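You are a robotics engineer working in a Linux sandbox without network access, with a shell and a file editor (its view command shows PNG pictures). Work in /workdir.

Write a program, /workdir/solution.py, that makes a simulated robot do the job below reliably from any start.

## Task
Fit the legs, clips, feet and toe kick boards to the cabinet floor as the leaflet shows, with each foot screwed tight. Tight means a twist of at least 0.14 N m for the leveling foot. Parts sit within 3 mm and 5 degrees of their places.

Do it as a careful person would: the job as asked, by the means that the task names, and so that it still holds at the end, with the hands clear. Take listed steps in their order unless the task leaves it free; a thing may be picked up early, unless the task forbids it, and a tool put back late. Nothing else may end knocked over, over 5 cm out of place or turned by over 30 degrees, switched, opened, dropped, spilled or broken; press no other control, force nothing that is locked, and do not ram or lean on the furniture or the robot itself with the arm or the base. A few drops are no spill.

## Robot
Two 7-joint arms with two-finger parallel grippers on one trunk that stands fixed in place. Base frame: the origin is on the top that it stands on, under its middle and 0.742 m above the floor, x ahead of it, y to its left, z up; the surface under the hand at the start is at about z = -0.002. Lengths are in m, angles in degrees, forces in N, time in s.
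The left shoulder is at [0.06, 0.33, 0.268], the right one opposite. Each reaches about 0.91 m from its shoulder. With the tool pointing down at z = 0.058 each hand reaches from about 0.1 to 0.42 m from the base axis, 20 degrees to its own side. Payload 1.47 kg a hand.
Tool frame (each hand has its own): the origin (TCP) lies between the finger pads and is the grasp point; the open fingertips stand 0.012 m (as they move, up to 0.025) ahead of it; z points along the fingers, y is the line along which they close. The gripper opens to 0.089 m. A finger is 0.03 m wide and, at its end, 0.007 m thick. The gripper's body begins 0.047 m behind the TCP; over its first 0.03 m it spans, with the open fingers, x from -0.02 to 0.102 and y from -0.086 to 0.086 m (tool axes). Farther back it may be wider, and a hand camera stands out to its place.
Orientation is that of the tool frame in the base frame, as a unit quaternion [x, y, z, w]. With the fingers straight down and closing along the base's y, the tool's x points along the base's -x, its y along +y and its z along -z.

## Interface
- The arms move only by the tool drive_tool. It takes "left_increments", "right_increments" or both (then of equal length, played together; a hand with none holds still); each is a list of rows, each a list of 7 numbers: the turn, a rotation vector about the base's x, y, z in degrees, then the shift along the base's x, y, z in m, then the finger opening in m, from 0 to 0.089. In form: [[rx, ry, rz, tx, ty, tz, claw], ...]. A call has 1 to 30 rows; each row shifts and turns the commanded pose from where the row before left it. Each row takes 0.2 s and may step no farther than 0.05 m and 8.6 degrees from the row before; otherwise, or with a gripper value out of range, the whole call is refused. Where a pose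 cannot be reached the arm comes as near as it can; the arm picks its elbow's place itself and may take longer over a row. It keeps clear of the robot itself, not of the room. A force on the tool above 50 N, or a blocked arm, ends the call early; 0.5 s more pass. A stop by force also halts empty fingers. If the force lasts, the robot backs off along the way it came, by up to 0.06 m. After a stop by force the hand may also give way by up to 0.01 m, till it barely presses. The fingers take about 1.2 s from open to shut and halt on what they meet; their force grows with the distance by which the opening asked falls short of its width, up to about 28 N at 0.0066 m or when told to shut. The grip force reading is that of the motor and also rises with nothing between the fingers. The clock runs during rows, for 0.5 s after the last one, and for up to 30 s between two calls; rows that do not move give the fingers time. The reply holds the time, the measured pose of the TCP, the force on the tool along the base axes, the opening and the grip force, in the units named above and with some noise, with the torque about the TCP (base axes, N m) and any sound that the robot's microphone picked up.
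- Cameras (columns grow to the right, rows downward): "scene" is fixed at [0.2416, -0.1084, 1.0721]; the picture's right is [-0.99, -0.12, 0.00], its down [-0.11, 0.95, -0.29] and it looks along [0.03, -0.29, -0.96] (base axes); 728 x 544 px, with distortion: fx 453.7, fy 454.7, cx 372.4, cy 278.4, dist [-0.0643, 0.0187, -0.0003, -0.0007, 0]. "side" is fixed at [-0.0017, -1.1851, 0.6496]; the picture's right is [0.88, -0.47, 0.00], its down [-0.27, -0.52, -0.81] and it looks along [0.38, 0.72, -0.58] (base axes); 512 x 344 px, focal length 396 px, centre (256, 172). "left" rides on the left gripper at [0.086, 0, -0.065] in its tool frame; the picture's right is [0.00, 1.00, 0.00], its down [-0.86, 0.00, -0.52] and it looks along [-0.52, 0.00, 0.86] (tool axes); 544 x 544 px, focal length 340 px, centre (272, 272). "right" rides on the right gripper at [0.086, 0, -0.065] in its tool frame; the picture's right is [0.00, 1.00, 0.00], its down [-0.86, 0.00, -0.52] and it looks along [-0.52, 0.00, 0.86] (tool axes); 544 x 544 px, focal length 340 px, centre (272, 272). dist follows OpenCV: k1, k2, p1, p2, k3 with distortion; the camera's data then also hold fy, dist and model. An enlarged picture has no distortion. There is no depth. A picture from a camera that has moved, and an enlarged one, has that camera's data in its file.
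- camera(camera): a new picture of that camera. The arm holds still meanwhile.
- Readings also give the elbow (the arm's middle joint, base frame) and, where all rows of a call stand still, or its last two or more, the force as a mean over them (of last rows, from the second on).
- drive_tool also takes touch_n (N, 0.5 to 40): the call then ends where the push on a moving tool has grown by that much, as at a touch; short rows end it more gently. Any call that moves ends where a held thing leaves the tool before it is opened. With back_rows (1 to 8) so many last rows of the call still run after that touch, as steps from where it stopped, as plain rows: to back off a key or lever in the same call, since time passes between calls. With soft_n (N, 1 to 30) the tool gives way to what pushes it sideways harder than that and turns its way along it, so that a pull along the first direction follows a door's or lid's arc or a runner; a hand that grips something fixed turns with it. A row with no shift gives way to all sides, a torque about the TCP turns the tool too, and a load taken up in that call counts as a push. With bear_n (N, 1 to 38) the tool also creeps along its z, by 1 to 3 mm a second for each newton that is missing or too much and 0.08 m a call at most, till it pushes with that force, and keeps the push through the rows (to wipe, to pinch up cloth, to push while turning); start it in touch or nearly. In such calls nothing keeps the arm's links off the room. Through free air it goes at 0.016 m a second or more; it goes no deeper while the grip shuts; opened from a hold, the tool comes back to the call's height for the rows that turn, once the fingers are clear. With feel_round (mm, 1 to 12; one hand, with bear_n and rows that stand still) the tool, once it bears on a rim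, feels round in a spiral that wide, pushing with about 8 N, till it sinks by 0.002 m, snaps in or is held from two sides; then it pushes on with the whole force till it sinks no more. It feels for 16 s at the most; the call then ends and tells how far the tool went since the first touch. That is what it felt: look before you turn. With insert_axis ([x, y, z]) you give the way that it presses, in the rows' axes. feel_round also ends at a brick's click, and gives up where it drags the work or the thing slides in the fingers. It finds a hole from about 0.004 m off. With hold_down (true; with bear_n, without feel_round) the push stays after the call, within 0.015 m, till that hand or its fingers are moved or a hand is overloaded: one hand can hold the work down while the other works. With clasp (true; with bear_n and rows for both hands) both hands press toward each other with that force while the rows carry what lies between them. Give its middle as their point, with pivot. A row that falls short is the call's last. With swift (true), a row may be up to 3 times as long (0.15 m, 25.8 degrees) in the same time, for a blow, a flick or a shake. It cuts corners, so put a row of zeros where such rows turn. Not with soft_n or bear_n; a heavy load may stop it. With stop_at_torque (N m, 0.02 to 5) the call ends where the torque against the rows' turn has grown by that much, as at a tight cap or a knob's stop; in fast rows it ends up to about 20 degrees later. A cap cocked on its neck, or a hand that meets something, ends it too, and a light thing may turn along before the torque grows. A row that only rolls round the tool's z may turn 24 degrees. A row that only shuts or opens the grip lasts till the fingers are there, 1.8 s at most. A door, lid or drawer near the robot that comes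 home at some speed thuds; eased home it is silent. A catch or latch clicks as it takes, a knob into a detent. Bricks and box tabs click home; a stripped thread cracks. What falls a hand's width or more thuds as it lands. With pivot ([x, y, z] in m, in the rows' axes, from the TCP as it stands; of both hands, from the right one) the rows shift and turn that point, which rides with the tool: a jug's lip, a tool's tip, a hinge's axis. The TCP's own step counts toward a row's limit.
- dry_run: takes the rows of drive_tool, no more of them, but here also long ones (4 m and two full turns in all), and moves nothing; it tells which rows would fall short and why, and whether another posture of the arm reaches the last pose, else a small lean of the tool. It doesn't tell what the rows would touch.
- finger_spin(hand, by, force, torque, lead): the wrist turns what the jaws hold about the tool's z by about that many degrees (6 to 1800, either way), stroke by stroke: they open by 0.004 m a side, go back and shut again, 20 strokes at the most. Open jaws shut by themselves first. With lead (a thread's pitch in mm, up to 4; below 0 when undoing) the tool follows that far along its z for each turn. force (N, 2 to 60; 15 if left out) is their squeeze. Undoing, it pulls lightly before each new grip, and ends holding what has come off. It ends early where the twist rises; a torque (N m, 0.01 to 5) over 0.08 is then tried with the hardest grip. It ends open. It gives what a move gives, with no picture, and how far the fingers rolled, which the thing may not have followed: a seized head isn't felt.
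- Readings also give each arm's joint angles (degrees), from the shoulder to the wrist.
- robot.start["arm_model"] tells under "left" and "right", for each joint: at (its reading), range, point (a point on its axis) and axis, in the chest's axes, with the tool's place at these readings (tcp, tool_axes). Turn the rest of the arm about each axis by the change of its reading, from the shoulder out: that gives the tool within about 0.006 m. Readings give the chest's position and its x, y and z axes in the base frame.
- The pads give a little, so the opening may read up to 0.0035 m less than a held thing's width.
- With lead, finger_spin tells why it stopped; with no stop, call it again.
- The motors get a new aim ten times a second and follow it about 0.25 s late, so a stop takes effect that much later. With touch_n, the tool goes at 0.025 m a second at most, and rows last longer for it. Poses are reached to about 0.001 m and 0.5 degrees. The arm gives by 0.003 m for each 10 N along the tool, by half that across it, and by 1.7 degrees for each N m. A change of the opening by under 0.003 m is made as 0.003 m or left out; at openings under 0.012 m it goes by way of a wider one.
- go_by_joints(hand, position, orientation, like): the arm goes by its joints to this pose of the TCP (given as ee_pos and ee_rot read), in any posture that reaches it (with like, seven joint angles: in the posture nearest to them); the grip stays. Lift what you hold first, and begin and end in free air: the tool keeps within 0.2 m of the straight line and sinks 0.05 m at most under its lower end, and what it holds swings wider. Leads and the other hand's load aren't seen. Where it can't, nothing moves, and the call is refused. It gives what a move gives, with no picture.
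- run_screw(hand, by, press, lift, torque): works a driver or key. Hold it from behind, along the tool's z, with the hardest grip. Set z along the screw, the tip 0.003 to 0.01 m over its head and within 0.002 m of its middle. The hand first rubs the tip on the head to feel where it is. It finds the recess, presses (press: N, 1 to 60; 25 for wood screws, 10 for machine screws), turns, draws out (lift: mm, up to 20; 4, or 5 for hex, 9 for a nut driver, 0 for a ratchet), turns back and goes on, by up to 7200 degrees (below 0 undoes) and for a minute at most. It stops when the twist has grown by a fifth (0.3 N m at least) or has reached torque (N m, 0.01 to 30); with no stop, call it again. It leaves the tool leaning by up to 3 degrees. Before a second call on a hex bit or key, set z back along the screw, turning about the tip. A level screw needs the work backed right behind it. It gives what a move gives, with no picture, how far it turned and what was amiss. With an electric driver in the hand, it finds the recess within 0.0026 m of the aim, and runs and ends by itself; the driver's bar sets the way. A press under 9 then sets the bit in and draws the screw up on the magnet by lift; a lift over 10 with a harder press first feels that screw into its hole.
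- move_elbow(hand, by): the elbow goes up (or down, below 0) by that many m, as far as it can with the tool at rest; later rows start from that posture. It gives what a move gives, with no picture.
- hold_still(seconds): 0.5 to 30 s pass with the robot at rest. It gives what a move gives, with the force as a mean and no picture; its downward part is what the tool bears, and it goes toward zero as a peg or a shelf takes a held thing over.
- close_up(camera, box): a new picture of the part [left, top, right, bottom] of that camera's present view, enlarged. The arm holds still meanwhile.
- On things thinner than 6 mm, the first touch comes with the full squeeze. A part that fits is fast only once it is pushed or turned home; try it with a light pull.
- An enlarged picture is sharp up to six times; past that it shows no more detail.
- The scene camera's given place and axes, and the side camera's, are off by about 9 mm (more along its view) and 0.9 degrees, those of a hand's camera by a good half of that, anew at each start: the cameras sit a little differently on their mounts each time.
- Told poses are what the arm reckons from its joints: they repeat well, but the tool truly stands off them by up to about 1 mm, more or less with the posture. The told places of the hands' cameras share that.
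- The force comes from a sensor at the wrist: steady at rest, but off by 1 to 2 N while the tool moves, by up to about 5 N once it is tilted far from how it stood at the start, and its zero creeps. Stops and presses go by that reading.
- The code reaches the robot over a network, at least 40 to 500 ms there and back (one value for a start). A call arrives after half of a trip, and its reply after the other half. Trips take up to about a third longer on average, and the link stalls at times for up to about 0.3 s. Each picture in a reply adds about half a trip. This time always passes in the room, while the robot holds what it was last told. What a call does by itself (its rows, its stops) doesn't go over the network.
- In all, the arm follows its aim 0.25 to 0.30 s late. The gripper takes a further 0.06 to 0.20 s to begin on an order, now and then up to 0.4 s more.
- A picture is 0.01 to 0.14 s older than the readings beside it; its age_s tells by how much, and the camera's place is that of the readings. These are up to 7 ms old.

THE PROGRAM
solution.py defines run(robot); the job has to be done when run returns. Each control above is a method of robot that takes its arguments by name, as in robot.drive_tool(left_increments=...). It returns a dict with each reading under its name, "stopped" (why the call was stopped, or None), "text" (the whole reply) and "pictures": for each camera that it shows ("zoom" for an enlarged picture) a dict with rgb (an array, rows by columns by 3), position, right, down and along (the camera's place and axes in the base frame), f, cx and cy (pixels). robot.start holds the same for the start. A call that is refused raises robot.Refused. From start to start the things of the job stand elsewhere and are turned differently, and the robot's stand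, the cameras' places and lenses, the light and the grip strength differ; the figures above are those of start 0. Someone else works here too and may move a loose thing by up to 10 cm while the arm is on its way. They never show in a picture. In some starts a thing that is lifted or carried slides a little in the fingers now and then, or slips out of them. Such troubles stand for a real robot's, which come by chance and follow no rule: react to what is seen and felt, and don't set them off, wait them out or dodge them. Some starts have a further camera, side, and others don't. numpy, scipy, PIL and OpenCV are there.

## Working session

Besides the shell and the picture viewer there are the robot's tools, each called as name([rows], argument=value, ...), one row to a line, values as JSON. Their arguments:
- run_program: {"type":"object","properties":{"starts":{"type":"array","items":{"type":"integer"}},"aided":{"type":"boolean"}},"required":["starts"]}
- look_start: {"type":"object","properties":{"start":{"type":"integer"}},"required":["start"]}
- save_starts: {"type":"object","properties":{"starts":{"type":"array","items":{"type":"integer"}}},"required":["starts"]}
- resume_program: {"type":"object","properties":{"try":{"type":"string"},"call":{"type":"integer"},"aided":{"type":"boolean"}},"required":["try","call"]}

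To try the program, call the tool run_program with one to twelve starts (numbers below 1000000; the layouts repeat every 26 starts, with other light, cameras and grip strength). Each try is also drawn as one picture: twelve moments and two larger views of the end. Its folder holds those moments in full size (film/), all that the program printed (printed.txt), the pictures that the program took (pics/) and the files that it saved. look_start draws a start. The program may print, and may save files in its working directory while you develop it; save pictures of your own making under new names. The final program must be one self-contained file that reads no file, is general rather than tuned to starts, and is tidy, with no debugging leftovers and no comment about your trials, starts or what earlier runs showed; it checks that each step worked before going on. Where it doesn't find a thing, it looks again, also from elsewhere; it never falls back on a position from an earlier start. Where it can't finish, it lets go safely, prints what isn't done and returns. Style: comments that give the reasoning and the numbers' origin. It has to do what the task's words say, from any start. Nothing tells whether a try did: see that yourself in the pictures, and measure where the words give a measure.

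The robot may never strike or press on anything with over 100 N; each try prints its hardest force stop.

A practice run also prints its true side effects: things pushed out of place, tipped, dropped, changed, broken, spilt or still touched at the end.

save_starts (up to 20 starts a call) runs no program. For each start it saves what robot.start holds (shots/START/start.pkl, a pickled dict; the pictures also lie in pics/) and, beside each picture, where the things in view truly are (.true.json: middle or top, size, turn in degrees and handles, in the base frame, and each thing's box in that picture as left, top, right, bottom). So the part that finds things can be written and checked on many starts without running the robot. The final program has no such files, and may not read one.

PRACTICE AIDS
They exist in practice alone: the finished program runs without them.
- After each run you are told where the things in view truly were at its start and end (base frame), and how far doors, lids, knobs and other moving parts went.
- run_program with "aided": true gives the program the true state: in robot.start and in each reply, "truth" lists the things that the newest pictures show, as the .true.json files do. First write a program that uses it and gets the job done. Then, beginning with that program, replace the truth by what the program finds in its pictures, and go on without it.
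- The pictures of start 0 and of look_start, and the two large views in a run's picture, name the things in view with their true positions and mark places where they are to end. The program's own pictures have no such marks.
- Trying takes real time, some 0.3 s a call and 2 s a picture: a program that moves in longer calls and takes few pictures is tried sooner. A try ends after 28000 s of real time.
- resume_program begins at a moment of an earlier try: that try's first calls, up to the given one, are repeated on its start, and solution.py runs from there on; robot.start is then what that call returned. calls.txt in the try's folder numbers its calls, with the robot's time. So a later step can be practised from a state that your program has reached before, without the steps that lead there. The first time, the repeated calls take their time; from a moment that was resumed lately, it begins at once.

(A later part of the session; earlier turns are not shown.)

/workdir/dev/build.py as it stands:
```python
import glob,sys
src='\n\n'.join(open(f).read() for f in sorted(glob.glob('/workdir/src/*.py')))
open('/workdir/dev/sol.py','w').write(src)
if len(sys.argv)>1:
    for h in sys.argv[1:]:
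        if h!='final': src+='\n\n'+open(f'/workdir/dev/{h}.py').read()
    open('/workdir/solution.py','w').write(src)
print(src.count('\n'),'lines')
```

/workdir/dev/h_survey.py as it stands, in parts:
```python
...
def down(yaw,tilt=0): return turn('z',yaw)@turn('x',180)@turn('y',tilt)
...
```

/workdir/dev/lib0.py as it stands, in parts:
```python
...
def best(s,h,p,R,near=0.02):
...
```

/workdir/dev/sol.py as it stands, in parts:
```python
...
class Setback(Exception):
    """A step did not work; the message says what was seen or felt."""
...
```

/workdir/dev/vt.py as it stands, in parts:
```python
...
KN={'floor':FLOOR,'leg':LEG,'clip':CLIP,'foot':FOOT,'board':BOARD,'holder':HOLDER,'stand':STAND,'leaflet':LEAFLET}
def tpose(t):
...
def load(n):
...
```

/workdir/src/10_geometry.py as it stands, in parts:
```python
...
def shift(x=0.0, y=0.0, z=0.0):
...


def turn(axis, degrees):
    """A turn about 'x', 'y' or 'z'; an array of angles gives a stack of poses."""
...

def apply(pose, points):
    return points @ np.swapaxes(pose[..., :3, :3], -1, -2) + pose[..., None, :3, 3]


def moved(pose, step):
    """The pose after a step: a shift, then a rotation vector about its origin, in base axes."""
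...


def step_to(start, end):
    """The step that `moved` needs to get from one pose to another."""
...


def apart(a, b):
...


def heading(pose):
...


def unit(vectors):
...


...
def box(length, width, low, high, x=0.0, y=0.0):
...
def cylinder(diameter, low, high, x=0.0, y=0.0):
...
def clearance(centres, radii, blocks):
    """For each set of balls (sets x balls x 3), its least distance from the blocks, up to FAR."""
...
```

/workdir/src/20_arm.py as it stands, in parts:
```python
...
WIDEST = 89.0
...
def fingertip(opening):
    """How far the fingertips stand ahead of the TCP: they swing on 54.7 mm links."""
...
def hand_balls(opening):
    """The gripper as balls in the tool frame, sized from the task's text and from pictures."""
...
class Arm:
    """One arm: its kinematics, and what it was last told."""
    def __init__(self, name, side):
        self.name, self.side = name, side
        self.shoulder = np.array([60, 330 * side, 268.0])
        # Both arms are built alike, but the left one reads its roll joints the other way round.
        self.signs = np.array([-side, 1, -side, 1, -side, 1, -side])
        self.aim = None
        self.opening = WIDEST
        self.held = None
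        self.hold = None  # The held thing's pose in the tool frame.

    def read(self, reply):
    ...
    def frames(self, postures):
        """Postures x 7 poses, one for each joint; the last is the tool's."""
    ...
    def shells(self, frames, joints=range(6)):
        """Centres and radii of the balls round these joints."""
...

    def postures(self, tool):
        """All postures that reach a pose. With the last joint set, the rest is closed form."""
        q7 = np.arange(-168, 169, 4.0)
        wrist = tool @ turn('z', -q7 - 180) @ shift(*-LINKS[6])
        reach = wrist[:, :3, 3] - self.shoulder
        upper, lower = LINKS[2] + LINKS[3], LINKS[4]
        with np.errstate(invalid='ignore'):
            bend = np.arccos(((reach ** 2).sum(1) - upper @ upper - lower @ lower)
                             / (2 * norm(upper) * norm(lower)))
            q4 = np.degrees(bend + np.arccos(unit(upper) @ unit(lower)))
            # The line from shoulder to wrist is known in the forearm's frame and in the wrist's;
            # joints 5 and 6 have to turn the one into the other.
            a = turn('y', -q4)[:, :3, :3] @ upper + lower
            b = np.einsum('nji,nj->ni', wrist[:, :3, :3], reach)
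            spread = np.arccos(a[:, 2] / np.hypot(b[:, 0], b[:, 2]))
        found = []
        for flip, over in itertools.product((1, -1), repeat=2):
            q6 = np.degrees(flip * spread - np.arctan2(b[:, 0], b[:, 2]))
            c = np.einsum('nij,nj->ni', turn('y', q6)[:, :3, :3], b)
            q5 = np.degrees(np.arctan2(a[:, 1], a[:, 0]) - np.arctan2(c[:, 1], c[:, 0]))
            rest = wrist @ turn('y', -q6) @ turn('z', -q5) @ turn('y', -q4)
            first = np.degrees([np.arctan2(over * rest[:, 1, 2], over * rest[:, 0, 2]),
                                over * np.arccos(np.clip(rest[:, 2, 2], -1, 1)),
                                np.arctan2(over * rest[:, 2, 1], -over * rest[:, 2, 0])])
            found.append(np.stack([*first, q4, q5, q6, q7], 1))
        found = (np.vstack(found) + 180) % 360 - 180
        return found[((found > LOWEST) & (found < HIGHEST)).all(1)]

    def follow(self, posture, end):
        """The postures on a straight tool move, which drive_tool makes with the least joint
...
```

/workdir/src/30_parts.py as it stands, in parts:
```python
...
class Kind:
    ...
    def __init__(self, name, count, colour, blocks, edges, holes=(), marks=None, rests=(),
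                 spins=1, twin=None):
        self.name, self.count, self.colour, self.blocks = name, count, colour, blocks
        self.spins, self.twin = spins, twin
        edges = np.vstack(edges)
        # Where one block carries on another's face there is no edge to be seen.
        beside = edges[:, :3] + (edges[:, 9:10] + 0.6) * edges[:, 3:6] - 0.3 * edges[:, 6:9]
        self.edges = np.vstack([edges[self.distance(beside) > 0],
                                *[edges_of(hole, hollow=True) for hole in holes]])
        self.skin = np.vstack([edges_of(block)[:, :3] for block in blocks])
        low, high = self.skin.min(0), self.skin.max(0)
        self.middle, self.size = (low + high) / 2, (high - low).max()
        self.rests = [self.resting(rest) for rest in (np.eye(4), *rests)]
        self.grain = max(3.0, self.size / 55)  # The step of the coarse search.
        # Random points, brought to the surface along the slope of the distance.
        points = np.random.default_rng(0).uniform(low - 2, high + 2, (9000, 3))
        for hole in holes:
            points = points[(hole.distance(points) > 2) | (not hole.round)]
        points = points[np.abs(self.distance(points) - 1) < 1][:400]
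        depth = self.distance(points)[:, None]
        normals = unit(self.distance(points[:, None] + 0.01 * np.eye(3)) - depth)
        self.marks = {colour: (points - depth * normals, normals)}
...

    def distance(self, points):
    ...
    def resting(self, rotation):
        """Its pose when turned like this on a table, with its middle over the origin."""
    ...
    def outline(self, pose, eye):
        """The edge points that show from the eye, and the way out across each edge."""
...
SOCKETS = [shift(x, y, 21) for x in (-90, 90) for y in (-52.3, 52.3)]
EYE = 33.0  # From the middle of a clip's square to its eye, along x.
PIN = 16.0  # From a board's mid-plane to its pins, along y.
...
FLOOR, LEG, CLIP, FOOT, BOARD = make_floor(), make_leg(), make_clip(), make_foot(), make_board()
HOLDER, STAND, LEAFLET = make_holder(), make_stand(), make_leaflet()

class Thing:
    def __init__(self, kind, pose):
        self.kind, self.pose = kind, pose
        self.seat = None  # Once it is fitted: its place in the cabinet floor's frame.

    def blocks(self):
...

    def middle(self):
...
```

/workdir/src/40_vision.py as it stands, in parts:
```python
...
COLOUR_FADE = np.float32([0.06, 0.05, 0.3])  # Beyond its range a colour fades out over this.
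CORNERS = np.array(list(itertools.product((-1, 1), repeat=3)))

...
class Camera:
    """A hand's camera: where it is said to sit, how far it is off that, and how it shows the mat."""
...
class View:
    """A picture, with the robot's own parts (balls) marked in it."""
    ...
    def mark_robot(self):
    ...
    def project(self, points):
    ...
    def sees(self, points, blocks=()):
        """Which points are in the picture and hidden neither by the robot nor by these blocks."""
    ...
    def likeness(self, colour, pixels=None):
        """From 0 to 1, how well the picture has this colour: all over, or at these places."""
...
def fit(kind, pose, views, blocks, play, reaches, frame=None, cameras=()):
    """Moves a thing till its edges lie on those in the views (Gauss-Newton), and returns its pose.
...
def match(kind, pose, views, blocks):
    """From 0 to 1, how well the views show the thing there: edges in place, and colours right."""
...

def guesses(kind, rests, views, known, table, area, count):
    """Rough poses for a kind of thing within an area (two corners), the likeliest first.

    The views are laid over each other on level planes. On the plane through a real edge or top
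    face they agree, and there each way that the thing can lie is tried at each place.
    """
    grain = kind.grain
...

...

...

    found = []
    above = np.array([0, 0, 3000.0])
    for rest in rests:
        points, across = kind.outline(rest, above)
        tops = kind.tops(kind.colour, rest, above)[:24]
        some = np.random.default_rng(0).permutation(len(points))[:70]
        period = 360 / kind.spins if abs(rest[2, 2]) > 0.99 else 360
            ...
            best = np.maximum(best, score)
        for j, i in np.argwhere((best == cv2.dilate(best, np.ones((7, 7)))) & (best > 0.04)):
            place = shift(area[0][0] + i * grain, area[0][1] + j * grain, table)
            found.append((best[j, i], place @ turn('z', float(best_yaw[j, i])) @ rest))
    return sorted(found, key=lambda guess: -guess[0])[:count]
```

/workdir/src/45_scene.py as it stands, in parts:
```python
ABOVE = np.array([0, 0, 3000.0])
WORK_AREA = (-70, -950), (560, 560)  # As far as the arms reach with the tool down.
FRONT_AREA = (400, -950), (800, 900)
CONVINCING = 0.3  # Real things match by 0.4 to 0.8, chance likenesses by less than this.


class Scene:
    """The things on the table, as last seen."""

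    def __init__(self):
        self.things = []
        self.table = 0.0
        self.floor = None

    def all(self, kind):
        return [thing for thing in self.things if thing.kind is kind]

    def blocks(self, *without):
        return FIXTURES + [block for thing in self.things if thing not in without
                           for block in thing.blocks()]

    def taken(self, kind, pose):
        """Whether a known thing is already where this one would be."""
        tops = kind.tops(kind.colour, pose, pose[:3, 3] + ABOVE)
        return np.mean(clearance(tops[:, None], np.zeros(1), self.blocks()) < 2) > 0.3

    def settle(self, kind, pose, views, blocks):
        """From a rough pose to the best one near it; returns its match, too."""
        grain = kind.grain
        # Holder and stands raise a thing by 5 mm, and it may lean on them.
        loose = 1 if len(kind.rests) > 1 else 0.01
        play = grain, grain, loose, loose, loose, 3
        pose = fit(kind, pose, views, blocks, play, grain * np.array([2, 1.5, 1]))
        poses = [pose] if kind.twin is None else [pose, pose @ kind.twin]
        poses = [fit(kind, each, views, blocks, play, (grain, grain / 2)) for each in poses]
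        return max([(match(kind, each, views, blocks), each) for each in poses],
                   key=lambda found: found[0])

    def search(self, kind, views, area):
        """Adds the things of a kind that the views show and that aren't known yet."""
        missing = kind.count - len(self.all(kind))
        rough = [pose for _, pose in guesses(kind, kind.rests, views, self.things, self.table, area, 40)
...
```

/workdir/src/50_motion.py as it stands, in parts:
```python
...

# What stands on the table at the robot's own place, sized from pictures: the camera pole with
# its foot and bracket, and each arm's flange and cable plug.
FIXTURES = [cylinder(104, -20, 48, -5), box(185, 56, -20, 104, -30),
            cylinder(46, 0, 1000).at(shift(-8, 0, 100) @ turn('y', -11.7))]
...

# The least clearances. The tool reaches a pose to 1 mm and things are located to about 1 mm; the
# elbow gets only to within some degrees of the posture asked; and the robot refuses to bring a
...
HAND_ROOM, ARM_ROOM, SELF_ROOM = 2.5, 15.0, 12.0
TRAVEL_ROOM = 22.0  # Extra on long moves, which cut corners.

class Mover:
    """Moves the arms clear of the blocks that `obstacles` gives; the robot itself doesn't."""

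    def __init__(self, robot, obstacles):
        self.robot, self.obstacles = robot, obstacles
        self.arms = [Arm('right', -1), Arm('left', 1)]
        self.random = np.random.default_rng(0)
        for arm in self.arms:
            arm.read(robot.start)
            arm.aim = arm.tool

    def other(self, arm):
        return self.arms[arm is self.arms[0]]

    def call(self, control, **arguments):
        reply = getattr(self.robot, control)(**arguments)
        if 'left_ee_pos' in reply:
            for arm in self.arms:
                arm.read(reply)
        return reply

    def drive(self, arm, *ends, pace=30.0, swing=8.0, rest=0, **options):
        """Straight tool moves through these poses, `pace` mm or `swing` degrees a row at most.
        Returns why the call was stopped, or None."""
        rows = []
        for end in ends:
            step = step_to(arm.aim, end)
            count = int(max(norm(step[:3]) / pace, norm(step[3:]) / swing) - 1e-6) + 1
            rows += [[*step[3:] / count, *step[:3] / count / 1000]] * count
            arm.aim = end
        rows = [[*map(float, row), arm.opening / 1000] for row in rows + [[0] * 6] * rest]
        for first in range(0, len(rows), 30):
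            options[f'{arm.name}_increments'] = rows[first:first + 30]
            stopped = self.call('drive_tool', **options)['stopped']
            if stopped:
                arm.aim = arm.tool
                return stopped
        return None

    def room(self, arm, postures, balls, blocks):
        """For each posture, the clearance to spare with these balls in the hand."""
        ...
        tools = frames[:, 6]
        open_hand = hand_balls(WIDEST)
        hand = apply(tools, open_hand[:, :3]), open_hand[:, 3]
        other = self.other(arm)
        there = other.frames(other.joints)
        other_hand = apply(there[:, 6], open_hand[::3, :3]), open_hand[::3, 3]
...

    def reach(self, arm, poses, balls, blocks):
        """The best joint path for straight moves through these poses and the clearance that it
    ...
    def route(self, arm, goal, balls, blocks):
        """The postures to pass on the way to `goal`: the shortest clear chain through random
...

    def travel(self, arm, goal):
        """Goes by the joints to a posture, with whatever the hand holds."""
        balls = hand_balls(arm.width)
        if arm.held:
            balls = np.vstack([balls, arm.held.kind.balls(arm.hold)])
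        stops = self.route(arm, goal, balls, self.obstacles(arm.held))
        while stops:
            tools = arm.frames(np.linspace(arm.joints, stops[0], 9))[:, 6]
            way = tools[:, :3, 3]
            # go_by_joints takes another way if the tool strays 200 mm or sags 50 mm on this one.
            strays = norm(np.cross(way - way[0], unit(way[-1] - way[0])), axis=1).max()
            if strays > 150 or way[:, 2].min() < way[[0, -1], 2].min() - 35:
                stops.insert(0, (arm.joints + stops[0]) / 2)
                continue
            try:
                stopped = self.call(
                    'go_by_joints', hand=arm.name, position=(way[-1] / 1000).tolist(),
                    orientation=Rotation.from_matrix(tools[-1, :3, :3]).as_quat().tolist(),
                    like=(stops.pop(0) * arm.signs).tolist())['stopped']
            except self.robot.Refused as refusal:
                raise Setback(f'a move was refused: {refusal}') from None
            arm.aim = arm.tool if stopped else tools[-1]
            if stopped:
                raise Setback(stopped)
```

```bash
cd /workdir && python3 - <<'E'
import re
def sub(f,a,b):
    s=open(f).read(); assert s.count(a)==1,(f,a,s.count(a)); open(f,'w').write(s.replace(a,b))
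sub('src/10_geometry.py','''def apply(pose, points):''','''def down(yaw, lean=0.0):
    """The tool pointing down with its camera toward `yaw`, then leant about its closing axis."""
    return turn('z', yaw) @ turn('x', 180) @ turn('y', lean)


def apply(pose, points):''')
sub('src/20_arm.py','''        self.aim = None
        self.opening = WIDEST
        self.held = None
''','''        self.parked = np.array([95.0 * side, -20, 0, 115, 0, 85, 0])  # High up, out to its side.
        self.opening = WIDEST
        self.held = self.grip = None
''')
sub('src/20_arm.py','''    def postures(self, tool):''','''    def load(self):
        """The hand and what it holds, as balls in the tool frame."""
        balls = hand_balls(self.width)
        return np.vstack([balls, self.held.kind.balls(self.hold)]) if self.held else balls

    def balls(self):
        """The whole arm where it stands, as balls."""
        centres, radii = self.shells(self.frames(self.joints))
        hand = hand_balls(self.width)
        return np.vstack([np.c_[centres[0], radii],
                          np.c_[apply(self.tool, hand[:, :3]), hand[:, 3]]])

    def postures(self, tool):''')
# guesses per rest
sub('src/40_vision.py','''def guesses(kind, rests, views, known, table, area, count):
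    """Rough poses for a kind of thing within an area (two corners), the likeliest first.

    The views are laid over each other on level planes. On the plane through a real edge or top
    face they agree, and there each way that the thing can lie is tried at each place.
''','''def guesses(kind, views, known, table, area):
    """For each way that a kind of thing can lie, its likeliest poses in an area (two corners).

    The views are laid over each other on level planes. On the plane through a real edge or top
    face they agree, and there the thing's outline is tried at each place and heading.
''')
sub('src/40_vision.py','''    found = []
    above = np.array([0, 0, 3000.0])
    for rest in rests:
        points, across = kind.outline(rest, above)
        tops = kind.tops(kind.colour, rest, above)[:24]
''','''    for rest in kind.rests:
        points, across = kind.outline(rest, ABOVE)
        tops = kind.tops(kind.colour, rest, ABOVE)[:24]
''')
sub('src/40_vision.py','''        for j, i in np.argwhere((best == cv2.dilate(best, np.ones((7, 7)))) & (best > 0.04)):
            place = shift(area[0][0] + i * grain, area[0][1] + j * grain, table)
            found.append((best[j, i], place @ turn('z', float(best_yaw[j, i])) @ rest))
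    return sorted(found, key=lambda guess: -guess[0])[:count]
''','''        peaks = np.argwhere((best == cv2.dilate(best, np.ones((7, 7)))) & (best > 0.04))
        yield [shift(area[0][0] + i * grain, area[0][1] + j * grain, table)
               @ turn('z', float(best_yaw[j, i])) @ rest
               for j, i in peaks[np.argsort(-best[tuple(peaks.T)])[:20]]]
''')
sub('src/40_vision.py','''CORNERS = np''','''ABOVE = np.array([0, 0, 3000.0])
CORNERS = np''')
# motion
s=open('src/50_motion.py').read()
a=s.index('class Mover'); b=s.index('    def room(')
s=s[:a]+'''class Mover:
    """Moves the arms clear of the things in the scene; the robot itself doesn't."""

    def __init__(self, robot, scene):
        self.robot, self.scene = robot, scene
        self.arms = [Arm('right', -1), Arm('left', 1)]
        self.random = np.random.default_rng(0)
        for arm in self.arms:
            arm.read(robot.start)

    def other(self, arm):
        return self.arms[arm is self.arms[0]]

    def call(self, control, **arguments):
        try:
            reply = getattr(self.robot, control)(**arguments)
        except self.robot.Refused as refusal:
            raise Setback(f'{control} was refused: {refusal}') from None
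        for arm in self.arms if 'left_ee_pos' in reply else ():
            arm.read(reply)
        for arm in self.arms:
            if arm.held and arm.width < arm.grip.width / 2:
                lost, arm.held = arm.held, None
                lost.pose = arm.tool @ arm.hold
                raise Setback(f'a {lost.kind.name} slipped out of the fingers')
        return reply

    def drive(self, arm, *ends, pace=25.0, swing=8.0, **guards):
        """Straight tool moves through these poses, `pace` mm or `swing` degrees a row at most.
        Returns whether one of the guards (options of drive_tool) ended them."""
        rows = []
        for start, end in zip((arm.tool, *ends), ends):
            step = step_to(start, end)
            count = int(max(norm(step[:3]) / pace, norm(step[3:]) / swing) - 1e-6) + 1
            rows += [np.r_[step[3:] / count, step[:3] / count / 1000, arm.opening / 1000]] * count
        for first in range(0, len(rows), 30):
            increments = {f'{arm.name}_increments': np.round(rows[first:first + 30], 6).tolist()}
            stopped = self.call('drive_tool', **increments, **guards)['stopped']
            if stopped and not guards:
                raise Setback(stopped)
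            if stopped:
                return True
        return False

    def rise(self, arm, height, **options):
        return self.drive(arm, shift(z=height) @ arm.tool, **options)

    def roll(self, arm, angle, **options):
        """Turns the tool about the upright through it, anticlockwise from above."""
        count = int(abs(angle) / options['swing'] - 1e-6) + 1
        return self.drive(arm, *[moved(arm.tool, [0, 0, 0, 0, 0, angle * (i + 1) / count])
                                 for i in range(count)], **options)

    def fingers(self, arm, opening):
        arm.opening = opening
        self.drive(arm, arm.tool)

'''+s[b:]
s=s.replace('''        open_hand = hand_balls(WIDEST)
        hand = apply(tools, open_hand[:, :3]), open_hand[:, 3]
''','''        open_hand = hand_balls(WIDEST)
        bulk = np.vstack([open_hand, balls[balls[:, 3] == 0]])  # A held thing is given as points.
        hand = apply(tools, bulk[:, :3]), bulk[:, 3]
''')
a=s.index('    def travel(')
s=s[:a]+'''    def travel(self, arm, goal):
        """Goes by the joints to a posture, with whatever the hand holds. The arms take turns."""
        if goal is not arm.parked:
            self.park(self.other(arm))
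        stops = self.route(arm, goal, arm.load(), self.scene.skyline(arm.held))
        while stops:
            tools = arm.frames(np.linspace(arm.joints, stops[0], 9))[:, 6]
            way = tools[:, :3, 3]
            # go_by_joints takes another way if the tool strays 200 mm or sags 50 mm on this one.
            strays = norm(np.cross(way - way[0], unit(way[-1] - way[0])), axis=1).max()
            if strays > 150 or way[:, 2].min() < way[[0, -1], 2].min() - 35:
                stops.insert(0, (arm.joints + stops[0]) / 2)
                continue
            stopped = self.call(
                'go_by_joints', hand=arm.name, position=(way[-1] / 1000).tolist(),
                orientation=Rotation.from_matrix(tools[-1, :3, :3]).as_quat().tolist(),
                like=(stops.pop(0) * arm.signs).tolist())['stopped']
            if stopped:
                raise Setback(stopped)
        self.call('hold_still', seconds=0.5)  # The call returns before the arm is quite at rest.

    def park(self, arm):
        if apart(arm.tool, arm.frames(arm.parked)[0, 6]) > 20:
            self.travel(arm, arm.parked)

    def roll_room(self, arm, posture, way, balls, blocks):
        """How many degrees the tool can roll from this posture; `way` is 1 or -1."""
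        tool, postures = arm.frames(posture)[0, 6], [posture]
        for angle in range(10, 330, 10):
            path = arm.follow(postures[-1], moved(tool, [0, 0, 0, 0, 0, way * angle]))
            if path is None:
                break
            postures.append(path[-1])
        room = self.room(arm, postures, balls, blocks)
        return 10 * int(np.argmin([*room[1:] >= min(room[0], 0), False]))
'''
open('src/50_motion.py','w').write(s)
# fixtures belong to the scene
a=s.index('# What stands on the table at the robot'); b=s.index('# The least clearances.')
fix=s[a:b]; open('src/50_motion.py','w').write(s[:a]+s[b:])
open('src/45_scene.py','w').write('''# ---------------------------------------------------------------- what is where

'''+fix+'''WORK_AREA = (-70, -950), (560, 560)  # As far as the arms reach with the tool down.
FRONT_AREA = (400, -950), (800, 900)  # Behind the work, where the leaflets are propped up.
CONVINCING = 0.3  # Real things match by 0.4 to 0.8, chance likenesses by less than this.
ON_TABLE = 1, 1, 0, 0, 0, 1  # In which of the six ways a thing on the table can be off.


class Scene:
    """The things on the table, as last seen."""

    def __init__(self):
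        self.things = []
        self.table = 0.0
        self.floor = None
        self.unseen = [box(600, 2400, 0, 275, 740)]  # Room for leaflets, till they are found.

    def all(self, kind):
        return [thing for thing in self.things if thing.kind is kind]

    def loose(self, kind):
        return [thing for thing in self.all(kind) if thing.seat is None]

    def free_seats(self, kind):
        return [seat for seat in SEATS[kind]
                if not any(thing.seat is seat for thing in self.things)]

    def blocks(self, *without):
        return FIXTURES + self.unseen + [block for thing in self.things if thing not in without
                                         for block in thing.blocks()]

    def obstacles(self, *without):
        return self.blocks(*without) + [box(3000, 3000, -99, self.table - 1)]

    def skyline(self, *without):
        """What long moves avoid: also the height of a board all over, since things get moved."""
        return self.blocks(*without) + [box(3000, 3000, -99, self.table + 100)]

    def move(self, thing, pose):
        thing.pose = pose
        for fitted in self.things if thing is self.floor else ():
            if fitted.seat is not None:
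                fitted.pose = pose @ fitted.seat

    def confirm(self, thing, views):
        """Whether the views show a thing about where it was; if so, its pose is updated."""
        score, pose = settle(thing.kind, thing.pose, views, self.blocks(thing))
        if score > CONVINCING:
            self.move(thing, pose)
        return score > CONVINCING

    def taken(self, kind, pose):
        """Whether a known thing is already where this one would be."""
        tops = kind.tops(kind.colour, pose, pose[:3, 3] + ABOVE)
        return np.mean(clearance(tops[:, None], np.zeros(1), self.blocks()) < 2) > 0.3

    def search(self, kind, views, area, level=0):
        """Adds the things of a kind that the views show and that aren't known yet."""
        missing = kind.count - len(self.all(kind))
        found = []
        for poses in guesses(kind, views, self.things, self.table + level, area) if missing else ():
            for pose in [pose for pose in poses if not self.taken(kind, pose)][:missing + 2]:
                found.append(settle(kind, pose, views, self.blocks()))
                if kind.twin is not None and found[-1][0] > CONVINCING / 2:
                    found.append(settle(kind, found[-1][1] @ kind.twin, views, self.blocks()))
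        for score, pose in sorted(found, key=lambda each: -each[0]):
            if (score > CONVINCING and len(self.all(kind)) < kind.count
                    and not self.taken(kind, pose)):
                self.things.append(Thing(kind, pose))


def settle(kind, pose, views, blocks):
    """From a rough pose on the table to the best one near it; returns its match first."""
    reaches = kind.grain * np.array([2, 1.5, 1, 0.5, 0.3])
    pose = fit(kind, pose, views, blocks, 3 * np.array(ON_TABLE) + 0.003, reaches)
    score = match(kind, pose, views, blocks)
    if kind in SEATS and score > CONVINCING / 2:
        # A part may lean on something. With three more ways to fit it always matches a bit better.
        leaning = fit(kind, pose, views, blocks, [3] * 6, reaches[1:])
        better = match(kind, leaning, views, blocks)
        if better > 1.15 * score:
            return better, leaning
    return score, pose
''')
sub('src/30_parts.py','''

class Thing:''','''
# Where the leaflet puts each part, in the cabinet floor's frame and in the leaflet's order: the
# clips lie on the sockets with their eyes to the long edges, and the boards' pins drop into these.
SEATS = {LEG: SOCKETS,
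         CLIP: [place @ shift(z=18) @ turn('z', 90 * np.sign(place[1, 3])) for place in SOCKETS],
         FOOT: [place @ shift(z=65) for place in SOCKETS],
         BOARD: [turn('z', side) @ shift(0, -52.3 - EYE - PIN, 18) for side in (0, 180)]}


class Thing:''')
sub('src/30_parts.py','''        self.seat = None  # Once it is fitted: its place in the cabinet floor's frame.
''','''        self.seat = None  # Once it is set in: its place in the cabinet floor's frame.
        self.home = False  # Whether it was felt to be right down, or tight.
''')
E
cat > src/60_looking.py <<'E'
# ---------------------------------------------------------------- looking

# Places for the hand cameras (x, y, z) with the tool's yaw and lean. Between them they show all
# that the arms can reach from at least three sides, also behind boards and beside the arms' feet.
STATIONS = {
    'right': [(110, -660, 430, -90, 20), (330, -770, 450, -130, 20), (320, -610, 420, 170, 20),
              (540, -640, 520, -100, 20), (520, -380, 520, -20, 20), (320, -460, 420, 0, 15),
              (320, -290, 420, 70, 20), (320, -120, 420, 150, 20), (170, -90, 430, 90, 15)],
    'left': [(300, 450, 450, 20, 20), (500, 270, 520, 90, 20), (330, 200, 420, 0, 15),
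             (170, 90, 430, -90, 15), (320, 40, 420, -170, 20), (480, -40, 520, -90, 20),
             (290, -200, 430, -10, 20)]}


class Watcher:
    """Keeps the scene up to date. Only the hand cameras are used: they show finer detail than the
    fixed ones, and their errors can be measured by turning them."""

    def __init__(self, mover, scene):
        self.mover, self.scene = mover, scene
        self.cameras = {arm: Camera(mover.robot.start['pictures'][arm.name], arm.tool)
                        for arm in mover.arms}
        self.overview = []

    def picture(self, arm, point=None, span=None):
        """A view from where the hand is; given a point, enlarged to `span` mm round it."""
        camera = self.cameras[arm]
        if point is None:
            picture = self.mover.call('camera', camera=arm.name)['pictures'][arm.name]
        else:
            seen = apply(inv(arm.tool @ camera.mount @ camera.error), point)[0]
            half = min(span / 2 / seen[2] * camera.f, *camera.centre)
            middle = np.clip(camera.centre + seen[:2] / seen[2] * camera.f,
                             half, 2 * camera.centre - half)
            corners = np.r_[middle - half, middle + half].astype(int).tolist()
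            picture = self.mover.call('close_up', camera=arm.name, box=corners)['pictures']['zoom']
        return View(picture, camera, np.vstack([each.balls() for each in self.mover.arms]))

    def visit(self, arm, tools):
        """The views with the tool at those of these poses that it can get to."""
        views = []
        for tool in tools:
            found = self.mover.reach(arm, [tool], arm.load(), self.scene.skyline(arm.held))
            if found:
                self.mover.travel(arm, found[0][0])
                views.append(self.picture(arm))
        return views

    def sweep(self):
        """Views of the whole table."""
        self.overview = []
        for arm in self.mover.arms[::-1]:
            back = shift(*-self.cameras[arm].mount[:3, 3])
            self.overview += self.visit(arm, [shift(x, y, z) @ down(yaw, lean) @ back
                                              for x, y, z, yaw, lean in STATIONS[arm.name]])
        return self.overview

    def around(self, arm, point, distance, count):
        """Views of a point from up to `count` sides that differ as much as they can."""
        # The point comes above the picture's middle, where the fingers don't hide it.
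        ahead = apply(self.cameras[arm].mount, distance * np.array([0, -0.25, 1]))[0]
        options = []
        for lean, yaw in itertools.product((0, -20), range(0, 360, 30)):
            tool = shift(*point) @ down(yaw, lean) @ shift(*-ahead)
            found = self.mover.reach(arm, [tool], arm.load(), self.scene.skyline(arm.held))
            if found and found[1] > TRAVEL_ROOM / 2:
                options.append((found[0][0, 6], tool))
        chosen = options[:1]
        while len(chosen) < min(count, len(options)):
            chosen.append(max(options, key=lambda option: min(
                norm(step_to(option[1], tool)[3:]) for _, tool in chosen)))
        chosen.sort(key=lambda option: option[0], reverse=bool(arm.joints[6] > 0))
        return self.visit(arm, [tool for _, tool in chosen])

    def feel_table(self):
        """The table's height, from a touch on the bare middle of the 18 mm cabinet floor."""
        floor = self.scene.floor
        for arm, yaw in itertools.product(self.mover.arms, range(0, 360, 30)):
            tool = floor.pose @ shift(z=18 + fingertip(0)) @ down(yaw)
            found = self.mover.reach(arm, [shift(z=140) @ tool, shift(z=18) @ tool], hand_balls(0),
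                                     self.scene.obstacles())
            if found and found[1] > TRAVEL_ROOM / 2:
                self.mover.travel(arm, found[0][0])
                arm.opening = 0
                self.mover.drive(arm, shift(z=18) @ tool, pace=15)
                if not self.mover.rise(arm, -36, pace=2, touch_n=3):
                    raise Setback('the cabinet floor was not felt where it was seen')
                height = arm.tool[2, 3] - fingertip(0) - 18
                self.mover.rise(arm, 140)
                self.mover.fingers(arm, WIDEST)
                return height
        raise Setback('the cabinet floor is out of reach')

    def calibrate(self, views, height_play):
        """Fits the cabinet floor and both cameras' errors at once: no other errors make one pose
        agree with views from all sides."""
        floor = self.scene.floor
        floor.pose = fit(FLOOR, floor.pose, views, FIXTURES, (20, 20, height_play, 0.003, 0.003, 5),
                         (16, 12, 8, 5, 3, 2, 1, 1), cameras=list(self.cameras.values()))
        self.scene.table = floor.pose[2, 3]

    def survey(self):
        """Finds the cabinet floor, the cameras' errors, the table's height and all the things."""
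        scene = self.scene
        views = list(self.sweep())
        rough = next(guesses(FLOOR, views, [], scene.table, WORK_AREA))
        if not rough:
            raise Setback('the cabinet floor is not to be seen')
        scene.floor = Thing(FLOOR, rough[0])
        scene.things = [scene.floor]
        self.calibrate(views, 0.003)
        for arm in self.mover.arms[::-1]:
            views += self.around(arm, scene.floor.middle(), 290, 4)
        # A camera that sits higher on the hand looks just like a lower table; a touch tells which.
        scene.floor.pose[2, 3] = self.feel_table()
        self.calibrate(views, 0.003)
        if match(FLOOR, scene.floor.pose, views, FIXTURES) < CONVINCING:
            raise Setback('the views of the cabinet floor do not agree')
        for view in views:
            view.mark_robot()
        scene.unseen = []
        scene.search(LEAFLET, views, FRONT_AREA)
        for kind in HOLDER, BOARD, STAND, LEG, CLIP, FOOT:
            scene.search(kind, views, WORK_AREA)
E
cat > src/70_grips.py <<'E'
# ---------------------------------------------------------------- choosing grips

GAPE = 16.0  # The fingers come down this much wider than the thing.


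class Grip(namedtuple('Grip', 'tool width fits')):
    """The tool's pose in a thing's frame and the width between the pads. A grip that `fits` is
    good for fitting the thing, the others only for setting it down where it is easier to take."""

    def balls(self):
        return np.vstack([hand_balls(self.width), hand_balls(self.width + GAPE)])


def grip_at(point, yaw, lean, beyond, width, fits, aside=0):
    """A grip with the fingertips `beyond` a point of the thing and `aside` from it."""
    return Grip(shift(*point) @ down(yaw, lean) @ shift(aside, 0, beyond - fingertip(width)),
                width, fits)


def both(*sizes):
    return [sign * size for size in sizes for sign in ((1, -1) if size else (1,))]


def clip_grips():
    """Only a square grip on the sides beside the eye can push a clip down its leg. A leaning
    finger stays back so far that its corner, 15 mm off its middle, is 2.4 mm above the table."""
    for lean, (x, yaw, width), side in itertools.product(
            both(0, 15, 25, 35, 45), ((0, 0, 40.2), (10.4, 90, 60.9)), (0, 180)):
        beyond = (4.6 - 15 * abs(np.sin(np.radians(lean)))) / np.cos(np.radians(lean))
        yield grip_at((x, 0, 7), yaw + side, lean, beyond, width, not lean and not yaw)


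# The handiest come first. Leaning grips get at things close to an arm's foot and at things that
# lie on their side. A foot is screwed by rolling the tool, so it has to be held along its axis.
GRIPS = {
    LEG: [grip_at((0, 0, 74), 0, lean, 24, 30, True) for lean in both(0, 20, 35, 50)]
    + [grip_at((0, 0, 58), 0, lean, 1.5, 30, True) for lean in both(45)]
    + [grip_at((0, 0, 42), 0, lean, 11, 30, False) for lean in both(90)],
    CLIP: list(clip_grips()),
    FOOT: [grip_at((0, 0, 29), 0, lean, 5.5, 43.8, not lean and not aside, aside)
           for aside in both(0, 7) for lean in both(0, 15, 30, 51, 70, 90, 105, 120, 140)],
    BOARD: [grip_at((x, 0, 85), yaw, lean, 24, 12, True)
            for x in both(0, 25, 50) for lean in both(0, 15, 30) for yaw in (0, 180)],
    FLOOR: [grip_at(place[:3, 3] + [0, 0, 9], yaw, 0, 5, 42, False)
            for place in SOCKETS[:2] for yaw in (0, 90, 180, 270)]}

# How the tool gets to a thing: the thing's pose (one of those that look alike), the posture high
# above it, that at the grip, and how far apart the two are.
Approach = namedtuple('Approach', 'pose high low rise')
Plan = namedtuple('Plan', 'thing arm grip goal')


class Planner:
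    def __init__(self, mover, scene, watcher):
        self.mover, self.scene, self.watcher = mover, scene, watcher

    def approaches(self, arm, thing, pose, grip):
        """The ways straight down to a thing at this pose, those with most room for the hand first."""
        poses = pose @ turn('z', np.arange(0, 360, 360 / thing.kind.spins))
        tools, balls = poses @ grip.tool, grip.balls()
        # The fingers close about level, and the tool is at most 60 degrees off straight down.
        poses = poses[(np.abs(tools[:, 2, 1]) < 0.14) & (tools[:, 2, 2] < -0.5)]
        if not len(poses):
            return
        centres = apply(poses @ grip.tool, balls[:, :3])
        trunks = [cylinder(130, 0, 320, *each.shoulder[:2]) for each in self.mover.arms]
        room = clearance(centres, balls[:, 3], self.scene.blocks(thing))
        roomiest = np.argsort(-np.minimum(room, 20) - clearance(centres, balls[:, 3], trunks) / 4)
        obstacles = self.scene.obstacles(thing)
        for pose in poses[roomiest[room[roomiest] >= HAND_ROOM]]:
            for rise in 140, 90:  # The first lifts a thing over all others.
                tool = pose @ grip.tool
                found = self.mover.reach(arm, [shift(z=rise) @ tool, tool], balls, obstacles)
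                if found:
                    yield Approach(pose, found[0][0], found[0][-1], rise)
                    break

    def approach(self, arm, thing, pose, grip):
        return next(self.approaches(arm, thing, pose, grip), None)

    def over(self, seat):
        """Just above a seat, so that the parts that form it are no obstacle to the fingertips."""
        return shift(z=3) @ self.scene.floor.pose @ seat

    def takes(self, thing, pose, grips):
        """The arms and grips with which a thing can be taken."""
        arms = sorted(self.mover.arms, key=lambda arm: max(
            norm(arm.shoulder - each[:3, 3]) for each in (pose, self.scene.floor.pose)))
        return ((arm, grip) for grip in grips for arm in arms
                if self.approach(arm, thing, pose, grip))

    def direct(self, thing, pose):
        """A plan that brings a thing from this pose straight to a free seat, or None."""
        for arm, grip in self.takes(thing, pose, [each for each in GRIPS[thing.kind] if each.fits]):
            # Each arm leaves the other one the seats that are nearest to it.
            other = self.mover.other(arm).shoulder
            for seat in sorted(self.scene.free_seats(thing.kind),
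                               key=lambda seat: -norm(self.over(seat)[:3, 3] - other)):
                if self.approach(arm, thing, self.over(seat), grip):
                    return Plan(thing, arm, grip, seat)
        return None

    def spots(self, thing):
        """Places of bare mat to set a thing down on, the roomiest first."""
        points = np.array(list(itertools.product(range(100, 500, 20), range(-860, 500, 20),
                                                 [self.scene.table])))
        room = np.min([block.distance(points) for block in self.scene.blocks(thing)]
                      + [norm(points[:, :2] - arm.shoulder[:2], axis=1) - 150
                         for arm in self.mover.arms], 0)
        ring = turn('z', np.arange(0, 360, 30))[:, :3, 0] * (thing.kind.size / 2 + 30)
        patch = np.vstack([ring, ring / 2])
        chosen = []
        away = norm(points - self.scene.floor.middle(), axis=1)
        for i in np.argsort(away / 8 - np.minimum(room, 100 + thing.kind.size / 2)):
            if room[i] < thing.kind.size / 2 + 30 or any(norm(points[i] - each) < 70
                                                         for each in chosen):
                continue
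            chosen.append(points[i])
            bare = np.zeros(len(patch))
            for view in self.watcher.overview:
                like = view.likeness('mat', view.project(points[i] + patch[None])[0])[0]
                bare += like * view.sees(points[i] + patch)
            if bare.min() > 1.5:
                yield shift(*points[i])

    def detour(self, thing):
        """A plan that sets a thing down where it can be fitted from, or at least more upright."""
        kind = thing.kind
        takes = list(itertools.islice(self.takes(thing, thing.pose, GRIPS[kind]), 6))
        spots = list(itertools.islice(self.spots(thing), 10)) if takes else []
        fallback = None
        for rest, spot, yaw in itertools.product(kind.layings, spots, range(0, 360, 45)):
            goal = spot @ turn('z', yaw) @ rest
            for arm, grip in takes:
                if self.approach(arm, thing, goal, grip):
                    if self.direct(thing, goal):
                        return Plan(thing, arm, grip, goal)
                    if goal[2, 2] > thing.pose[2, 2] + 0.3:
                        fallback = fallback or Plan(thing, arm, grip, goal)
                    break
        return fallback

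    def roomier_floor(self):
        """A plan that slides the cabinet floor away from an arm's foot, or None if it has room.
        The hand can turn freely only from 165 mm off an arm's axis; 40 mm is still in place."""
        floor = self.scene.floor
        seats = np.array([seat[:3, 3] for seat in SEATS[LEG] + SEATS[BOARD]])

        def cramp(pose):
            nearest = min(norm(apply(pose, seats)[:, :2] - arm.shoulder[:2], axis=1).min()
                          for arm in self.mover.arms)
            return max(165 - nearest, 0) + apart(pose, floor.pose) / 10

        def gap(pose):
            return clearance(apply(pose, FLOOR.skin)[None], np.zeros(len(FLOOR.skin)),
                             self.scene.blocks(floor))[0]

        goals = [shift(*way * far) @ floor.pose for far in (10, 20, 30, 40)
                 for way in turn('z', np.arange(0, 360, 15))[:, :3, 0]]
        for goal in sorted(goals, key=cramp):
            if cramp(goal) > cramp(floor.pose) - 3:
                return None
            if gap(goal) > min(gap(floor.pose), 8):
                for arm, grip in self.takes(floor, floor.pose, GRIPS[FLOOR]):
                    if self.approach(arm, floor, goal, grip):
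                        return Plan(floor, arm, grip, goal)
        return None
E
python3 - <<'E'
def sub(f,a,b):
    s=open(f).read(); assert s.count(a)==1,(f,a,s.count(a)); open(f,'w').write(s.replace(a,b))
sub('/workdir/src/30_parts.py','''        self.grain = max''','''        self.layings = [self.resting(rest) for rest in (np.eye(4), *rests) if not rest[2, 3]]
        self.grain = max''')
E
python3 dev/build.py; cat > dev/t_search.py <<'E'
import sys; sys.path.insert(0,'/workdir/dev')
from vt import *
for n in map(int,sys.argv[1:]):
    views,cams,truth=load(n); t=time.time()
    tz=[1000*x['centre'][2]-19.5 for x in truth if x['name']=='cabinet floor'][0]
    g=next(guesses(FLOOR,views,[],tz,WORK_AREA))
    P=fit(FLOOR,g[0],views,FIXTURES,(20,20,.003,.003,.003,5),(16,12,8,5,3,2,1,1),cameras=list(cams.values()))
    S=Scene(); S.unseen=[]; S.things=[Thing(FLOOR,P)]; S.table=P[2,3]; [v.mark_robot() for v in views]; line=''
    for kind in (LEAFLET,HOLDER,BOARD,STAND,LEG,CLIP,FOOT):
        S.search(kind,views,FRONT_AREA if kind is LEAFLET else WORK_AREA)
        TT=[1000*np.array(x['centre']) for x in truth if tpose(x)[0] is kind]; line+=' |'+kind.name.split()[-1][:4]
        for th in S.all(kind):
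            p=th.pose; m=match(kind,p,views,S.blocks(th)); d=min([norm((th.middle()-c)) for c in TT]+[999])
            line+=' %d%s%s'%(100*m,'' if d<2.5 else ':%.0f'%d if d<30 else 'X','t%.0f'%np.degrees(np.arccos(p[2,2])) if p[2,2]<.999 else '')
    print(n,'%.0fs'%(time.time()-t),line)
    pickle.dump(([(t.kind.name,t.pose) for t in S.things],{k:c.error for k,c in cams.items()}),open(f'/tmp/fit{n}.pkl','wb'))
E
export OMP_NUM_THREADS=1; python3 dev/t_search.py 0 2 13 16 1 4 & python3 dev/t_search.py 7 8 9 19 21 23; wait
```

```text
1347 linesTraceback (most recent call last):
Traceback (most recent call last):
  File "/workdir/dev/t_search.py", line 2, in <module>
    from vt import *
  File "/workdir/dev/vt.py", line 2, in <module>
    from sol import *
  File "/workdir/dev/sol.py", line 1053
    return 10 * int(np.argmin([*room[1:] >= min(room[0], 0), False]))
                                         ^^
SyntaxError: invalid syntax
  File "/workdir/dev/t_search.py", line 2, in <module>
    from vt import *
  File "/workdir/dev/vt.py", line 2, in <module>
    from sol import *
  File "/workdir/dev/sol.py", line 1053
    return 10 * int(np.argmin([*room[1:] >= min(room[0], 0), False]))
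                                         ^^
SyntaxError: invalid syntax
```

```bash
cd /workdir && python3 --version && cat > dev/ed.py <<'E'
def sub(f,a,b):
    f='/workdir/src/'+f if '/' not in f else f
    s=open(f).read(); assert s.count(a)==1,(f,a[:60],s.count(a)); open(f,'w').write(s.replace(a,b))
def between(f,a,b,new):
    "replace from the start of a up to (not including) b; b None = end"
    f='/workdir/src/'+f if '/' not in f else f
    s=open(f).read(); assert s.count(a)==1,(f,a[:60],s.count(a)); i=s.index(a); j=len(s) if b is None else s.index(b,i+1)
    open(f,'w').write(s[:i]+new+s[j:])
E
PYTHONPATH=dev python3 - <<'E'
from ed import *
sub('50_motion.py',"np.argmin([*room[1:] >= min(room[0], 0), False])","np.argmin(np.r_[room[1:] >= min(room[0], 0), False])")
E
python3 dev/build.py; export OMP_NUM_THREADS=1; python3 dev/t_search.py 0 2 13 16 1 4 & python3 dev/t_search.py 7 8 9 19 21 23; wait
```

```text
Python 3.13.15
1347 lines
0 24s  |leaf 41 42 37X |hold 58 |boar 50 47 |stan 71 65 |leg 58 57 55 48 |clip 73:3 66 57 55 |foot 61t5 61 61 60
2 25s  |leaf 59 46 36X |hold 65 |boar 57 55 |stan 75 72 |leg 71 71 67 61 |clip 77 77 76 73 |foot 69 68 66 52t90
13 25s  |leaf 56 48:3 |hold 80 |boar 53 52 |stan 68 65 |leg 68 63 60 59 |clip 75 75 73 64 |foot 64 55 53t90 52t51
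16 24s  |leaf 57 45 41X |hold 44 |boar 64 54 |stan 71 70 |leg 68 68 64 61 |clip 77 70 68 66 |foot 66 64 62 60
1 33s  |leaf 59 43X 44 |hold 36 |boar 54 44:14 |stan 73 69 |leg 64 62 59 58 |clip 77 77 76 63 |foot 67 62 59
4 31s  |leaf 53 52 46 |hold 43 |boar 54 51 |stan 78 68 |leg 63 62 58 56 |clip 80 75 75 73 |foot 66 64 63 52t51
7 35s  |leaf 65 50:3 45X |hold 40 |boar 54 51 |stan 72 71 |leg 68 64 64 57 |clip 72 71 69 64 |foot 65 63 57 50t51
8 28s  |leaf 35 37 32X |hold |boar 56 51 |stan 70 67 |leg 58 52 49 48 |clip 53 51 47 41 |foot 69 66 62 59
9 32s  |leaf 62 46 42X |hold 41 |boar 58 52 |stan 76 69 |leg 70 65 61 60 |clip 74 70 68 68 |foot 68 62 55 46t90
19 33s  |leaf 55 49 32X |hold 47 |boar 53 44 |stan 75 71 |leg 64 63 59 57 |clip 73 70 66 66 |foot 62 62 62 58
21 32s  |leaf 45 46 42X |hold 56 |boar 51 40:13 |stan 75 68 |leg 66 63 58 56 |clip 74 74 70 61 |foot 64 63 51t51 47t51
23 33s  |leaf 63 48 40X |hold 50 |boar 42:15 37:15 |stan 72 66 |leg 61 57 57 54 |clip 65 62 60 55 |foot 57 55 51:3t90
```

```bash
cd /workdir && cat > dev/t_dbg.py <<'E'
import sys; sys.path.insert(0,'/workdir/dev')
from vt import *
K={k.name:k for k in KN.values()}
for n in map(int,sys.argv[2:]):
    views,cams,truth=load(n)
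    th,err=pickle.load(open(f'/tmp/fit{n}.pkl','rb'))
    for k,c in cams.items(): c.error=err[k]; print(k,step_to(np.eye(4),c.error),end=' ')
    [v.mark_robot() for v in views]
    S=Scene(); S.unseen=[]; S.things=[Thing(K[a],p) for a,p in th]; S.table=S.things[0].pose[2,3]; print('table',S.table)
    for t in truth:
        k,T=tpose(t)
        if k is None or k.name.split()[-1] not in sys.argv[1] or t['tilt']>10: continue
        near=[x for x in S.things if x.kind is k and apart(x.pose,T)<40]
        B=S.blocks(*near); R=k.grain*np.array([2,1.5,1,.5,.3,.3])
        for T0 in [T]+([T@k.twin] if k.twin is not None else []):
            a=fit(k,T0,views,B,3*np.array(ON_TABLE)+.003,R); b=fit(k,a,views,B,[3]*6,R[1:])
            print(' ',k.name,'z0 %.1f'%(T[2,3]-S.table),'m %.2f %.2f %.2f'%tuple(match(k,p,views,B) for p in (T0,a,b)),step_to(T0,a),step_to(T0,b),[step_to(T0,x.pose)[2] for x in near])
E
python3 dev/t_dbg.py floor,board,holder 1 21 23 8
```

```text
left [-5.93  1.58  0.84  0.06  0.68 -0.73] right [-3.27 -2.26 -4.29  0.33  0.28  0.12] table -9.499845875485136
  cabinet floor z0 -0.0 m 0.73 0.80 0.80 [-0.62 -0.14  0.    0.   -0.   -0.34] [-0.6  -0.09  0.12  0.08 -0.01 -0.34] [np.float64(0.0001541245148644066)]
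  board z0 5.5 m 0.54 0.57 0.57 [-0.88  0.06  0.    0.   -0.    0.11] [-0.92  0.39  0.1   0.33  0.03  0.12] [np.float64(-0.4997392189652601)]
  board z0 5.5 m 0.40 0.42 0.42 [-0.86  0.04  0.    0.   -0.    0.13] [-0.87  0.46  0.11  0.37  0.01  0.14] [np.float64(-0.4997392189652601)]
  board z0 5.5 m 0.55 0.58 0.59 [ 0.16  0.54 -0.   -0.   -0.    0.16] [ 0.21  0.36 -0.18 -0.09 -0.05  0.14] [np.float64(-0.18750976498360217)]
  board z0 5.5 m 0.44 0.45 0.46 [ 0.19  0.55 -0.   -0.   -0.    0.15] [ 0.25  0.41 -0.16 -0.06 -0.07  0.15] [np.float64(-0.18750976498360217)]
  foot holder z0 0.5 m 0.82 0.83 0.83 [-0.38 -0.16  0.   -0.    0.   -0.08] [-0.44 -0.21  0.38 -0.23  0.05 -0.07] [np.float64(-0.49976423524431723)]
left [-0.96  1.02  3.62 -0.19  0.62 -0.25] right [ 2.45  0.48 -6.19 -0.03 -0.08  0.36] table -8.500191001861875
  cabinet floor z0 0.0 m 0.72 0.78 0.78 [-0.23  0.78 -0.    0.    0.   -0.14] [-0.24  0.82 -0.08  0.14  0.02 -0.15] [np.float64(-0.00019100186187515078)]
  board z0 -0.5 m 0.47 0.49 0.51 [-0.19 -0.13  0.    0.    0.   -0.39] [-0.35  0.55  1.41  0.51  0.36 -0.38] [np.float64(1.5130987789323243)]
  board z0 -0.5 m 0.32 0.33 0.34 [-0.25  0.08  0.    0.    0.   -0.46] [-0.6   0.5   1.47  0.49  0.48 -0.38] [np.float64(1.5130987789323243)]
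  board z0 4.5 m 0.44 0.51 0.51 [-0.66  0.98  0.   -0.    0.   -0.15] [-0.66  0.8   0.27 -0.25 -0.   -0.16] [np.float64(0.2815576123270489)]
  board z0 4.5 m 0.34 0.42 0.41 [-0.54  1.04  0.    0.    0.   -0.12] [-0.47  1.08  0.31 -0.09  0.   -0.14] [np.float64(0.2815576123270489)]
  foot holder z0 -0.5 m 0.69 0.81 0.81 [-0.48  1.    0.   -0.    0.   -0.24] [-0.43  0.89  0.84 -0.78  0.03 -0.23] [np.float64(0.49989902858570723)]
left [-3.   -2.19 -6.36  0.23 -0.27  0.47] right [-5.07  6.7  -6.41  0.72  0.37  0.23] table -2.4997368639775495
  cabinet floor z0 -0.0 m 0.63 0.77 0.77 [-1.3   0.11  0.   -0.   -0.   -0.41] [-1.26  0.11  0.25 -0.13 -0.11 -0.4 ] [np.float64(0.0002631360224505386)]
  board z0 5.5 m 0.48 0.54 0.53 [-1.29  0.4   0.   -0.    0.   -0.2 ] [-1.34  0.31  0.17 -0.08  0.06 -0.19] [np.float64(-0.4995867195098498)]
  board z0 5.5 m 0.36 0.39 0.39 [-1.3   0.29  0.   -0.   -0.   -0.26] [-1.25  0.28  0.19  0.02 -0.06 -0.26] [np.float64(-0.4995867195098498)]
  board z0 5.5 m 0.42 0.56 0.56 [-1.36  0.52 -0.   -0.   -0.    0.49] [-1.43 -0.42 -0.05 -0.74  0.05  0.48] [np.float64(-0.1770906826749865)]
  board z0 5.5 m 0.37 0.45 0.46 [-1.51  0.54 -0.   -0.    0.    0.56] [-1.56 -0.36 -0.25 -0.64  0.05  0.56] [np.float64(-0.1770906826749865)]
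  foot holder z0 0.5 m 0.67 0.81 0.81 [-0.41  1.28  0.    0.    0.   -0.37] [-0.42  1.48  0.47  0.49  0.09 -0.34] [np.float64(-0.49958325420919536)]
left [-4.44  2.97  6.86  0.06 -0.17  0.38] right [-3.51  3.08 -4.02 -0.02 -0.18  0.23] table -0.49980214412133606
  cabinet floor z0 -0.0 m 0.65 0.73 0.73 [-1.03 -0.02  0.   -0.    0.    0.06] [-1.03 -0.05  0.29 -0.03  0.01  0.05] [np.float64(0.00019785587866394394)]
  board z0 4.5 m 0.48 0.53 0.55 [-1.37  0.61  0.    0.    0.    0.25] [-1.23  0.7   0.74  0.35 -0.07  0.18] [np.float64(0.7054634581094845)]
  board z0 4.5 m 0.36 0.38 0.38 [-1.5   0.37  0.    0.   -0.    0.13] [-1.38  0.52  0.75  0.25 -0.09  0.16] [np.float64(0.7054634581094845)]
  board z0 4.5 m 0.47 0.56 0.57 [-1.11  0.52  0.   -0.    0.   -0.44] [-0.95 -0.11  1.74 -0.7  -0.14 -0.52] [np.float64(1.5567916688879038)]
  board z0 4.5 m 0.38 0.45 0.46 [-0.95  0.48  0.   -0.    0.   -0.46] [-0.81 -0.14  1.59 -0.72 -0.14 -0.52] [np.float64(1.5567916688879038)]
  foot holder z0 -0.5 m 0.73 0.76 0.81 [ 0.02  0.42  0.   -0.    0.    0.36] [-0.18  0.58  1.99 -0.74  0.02  0.39] []
```

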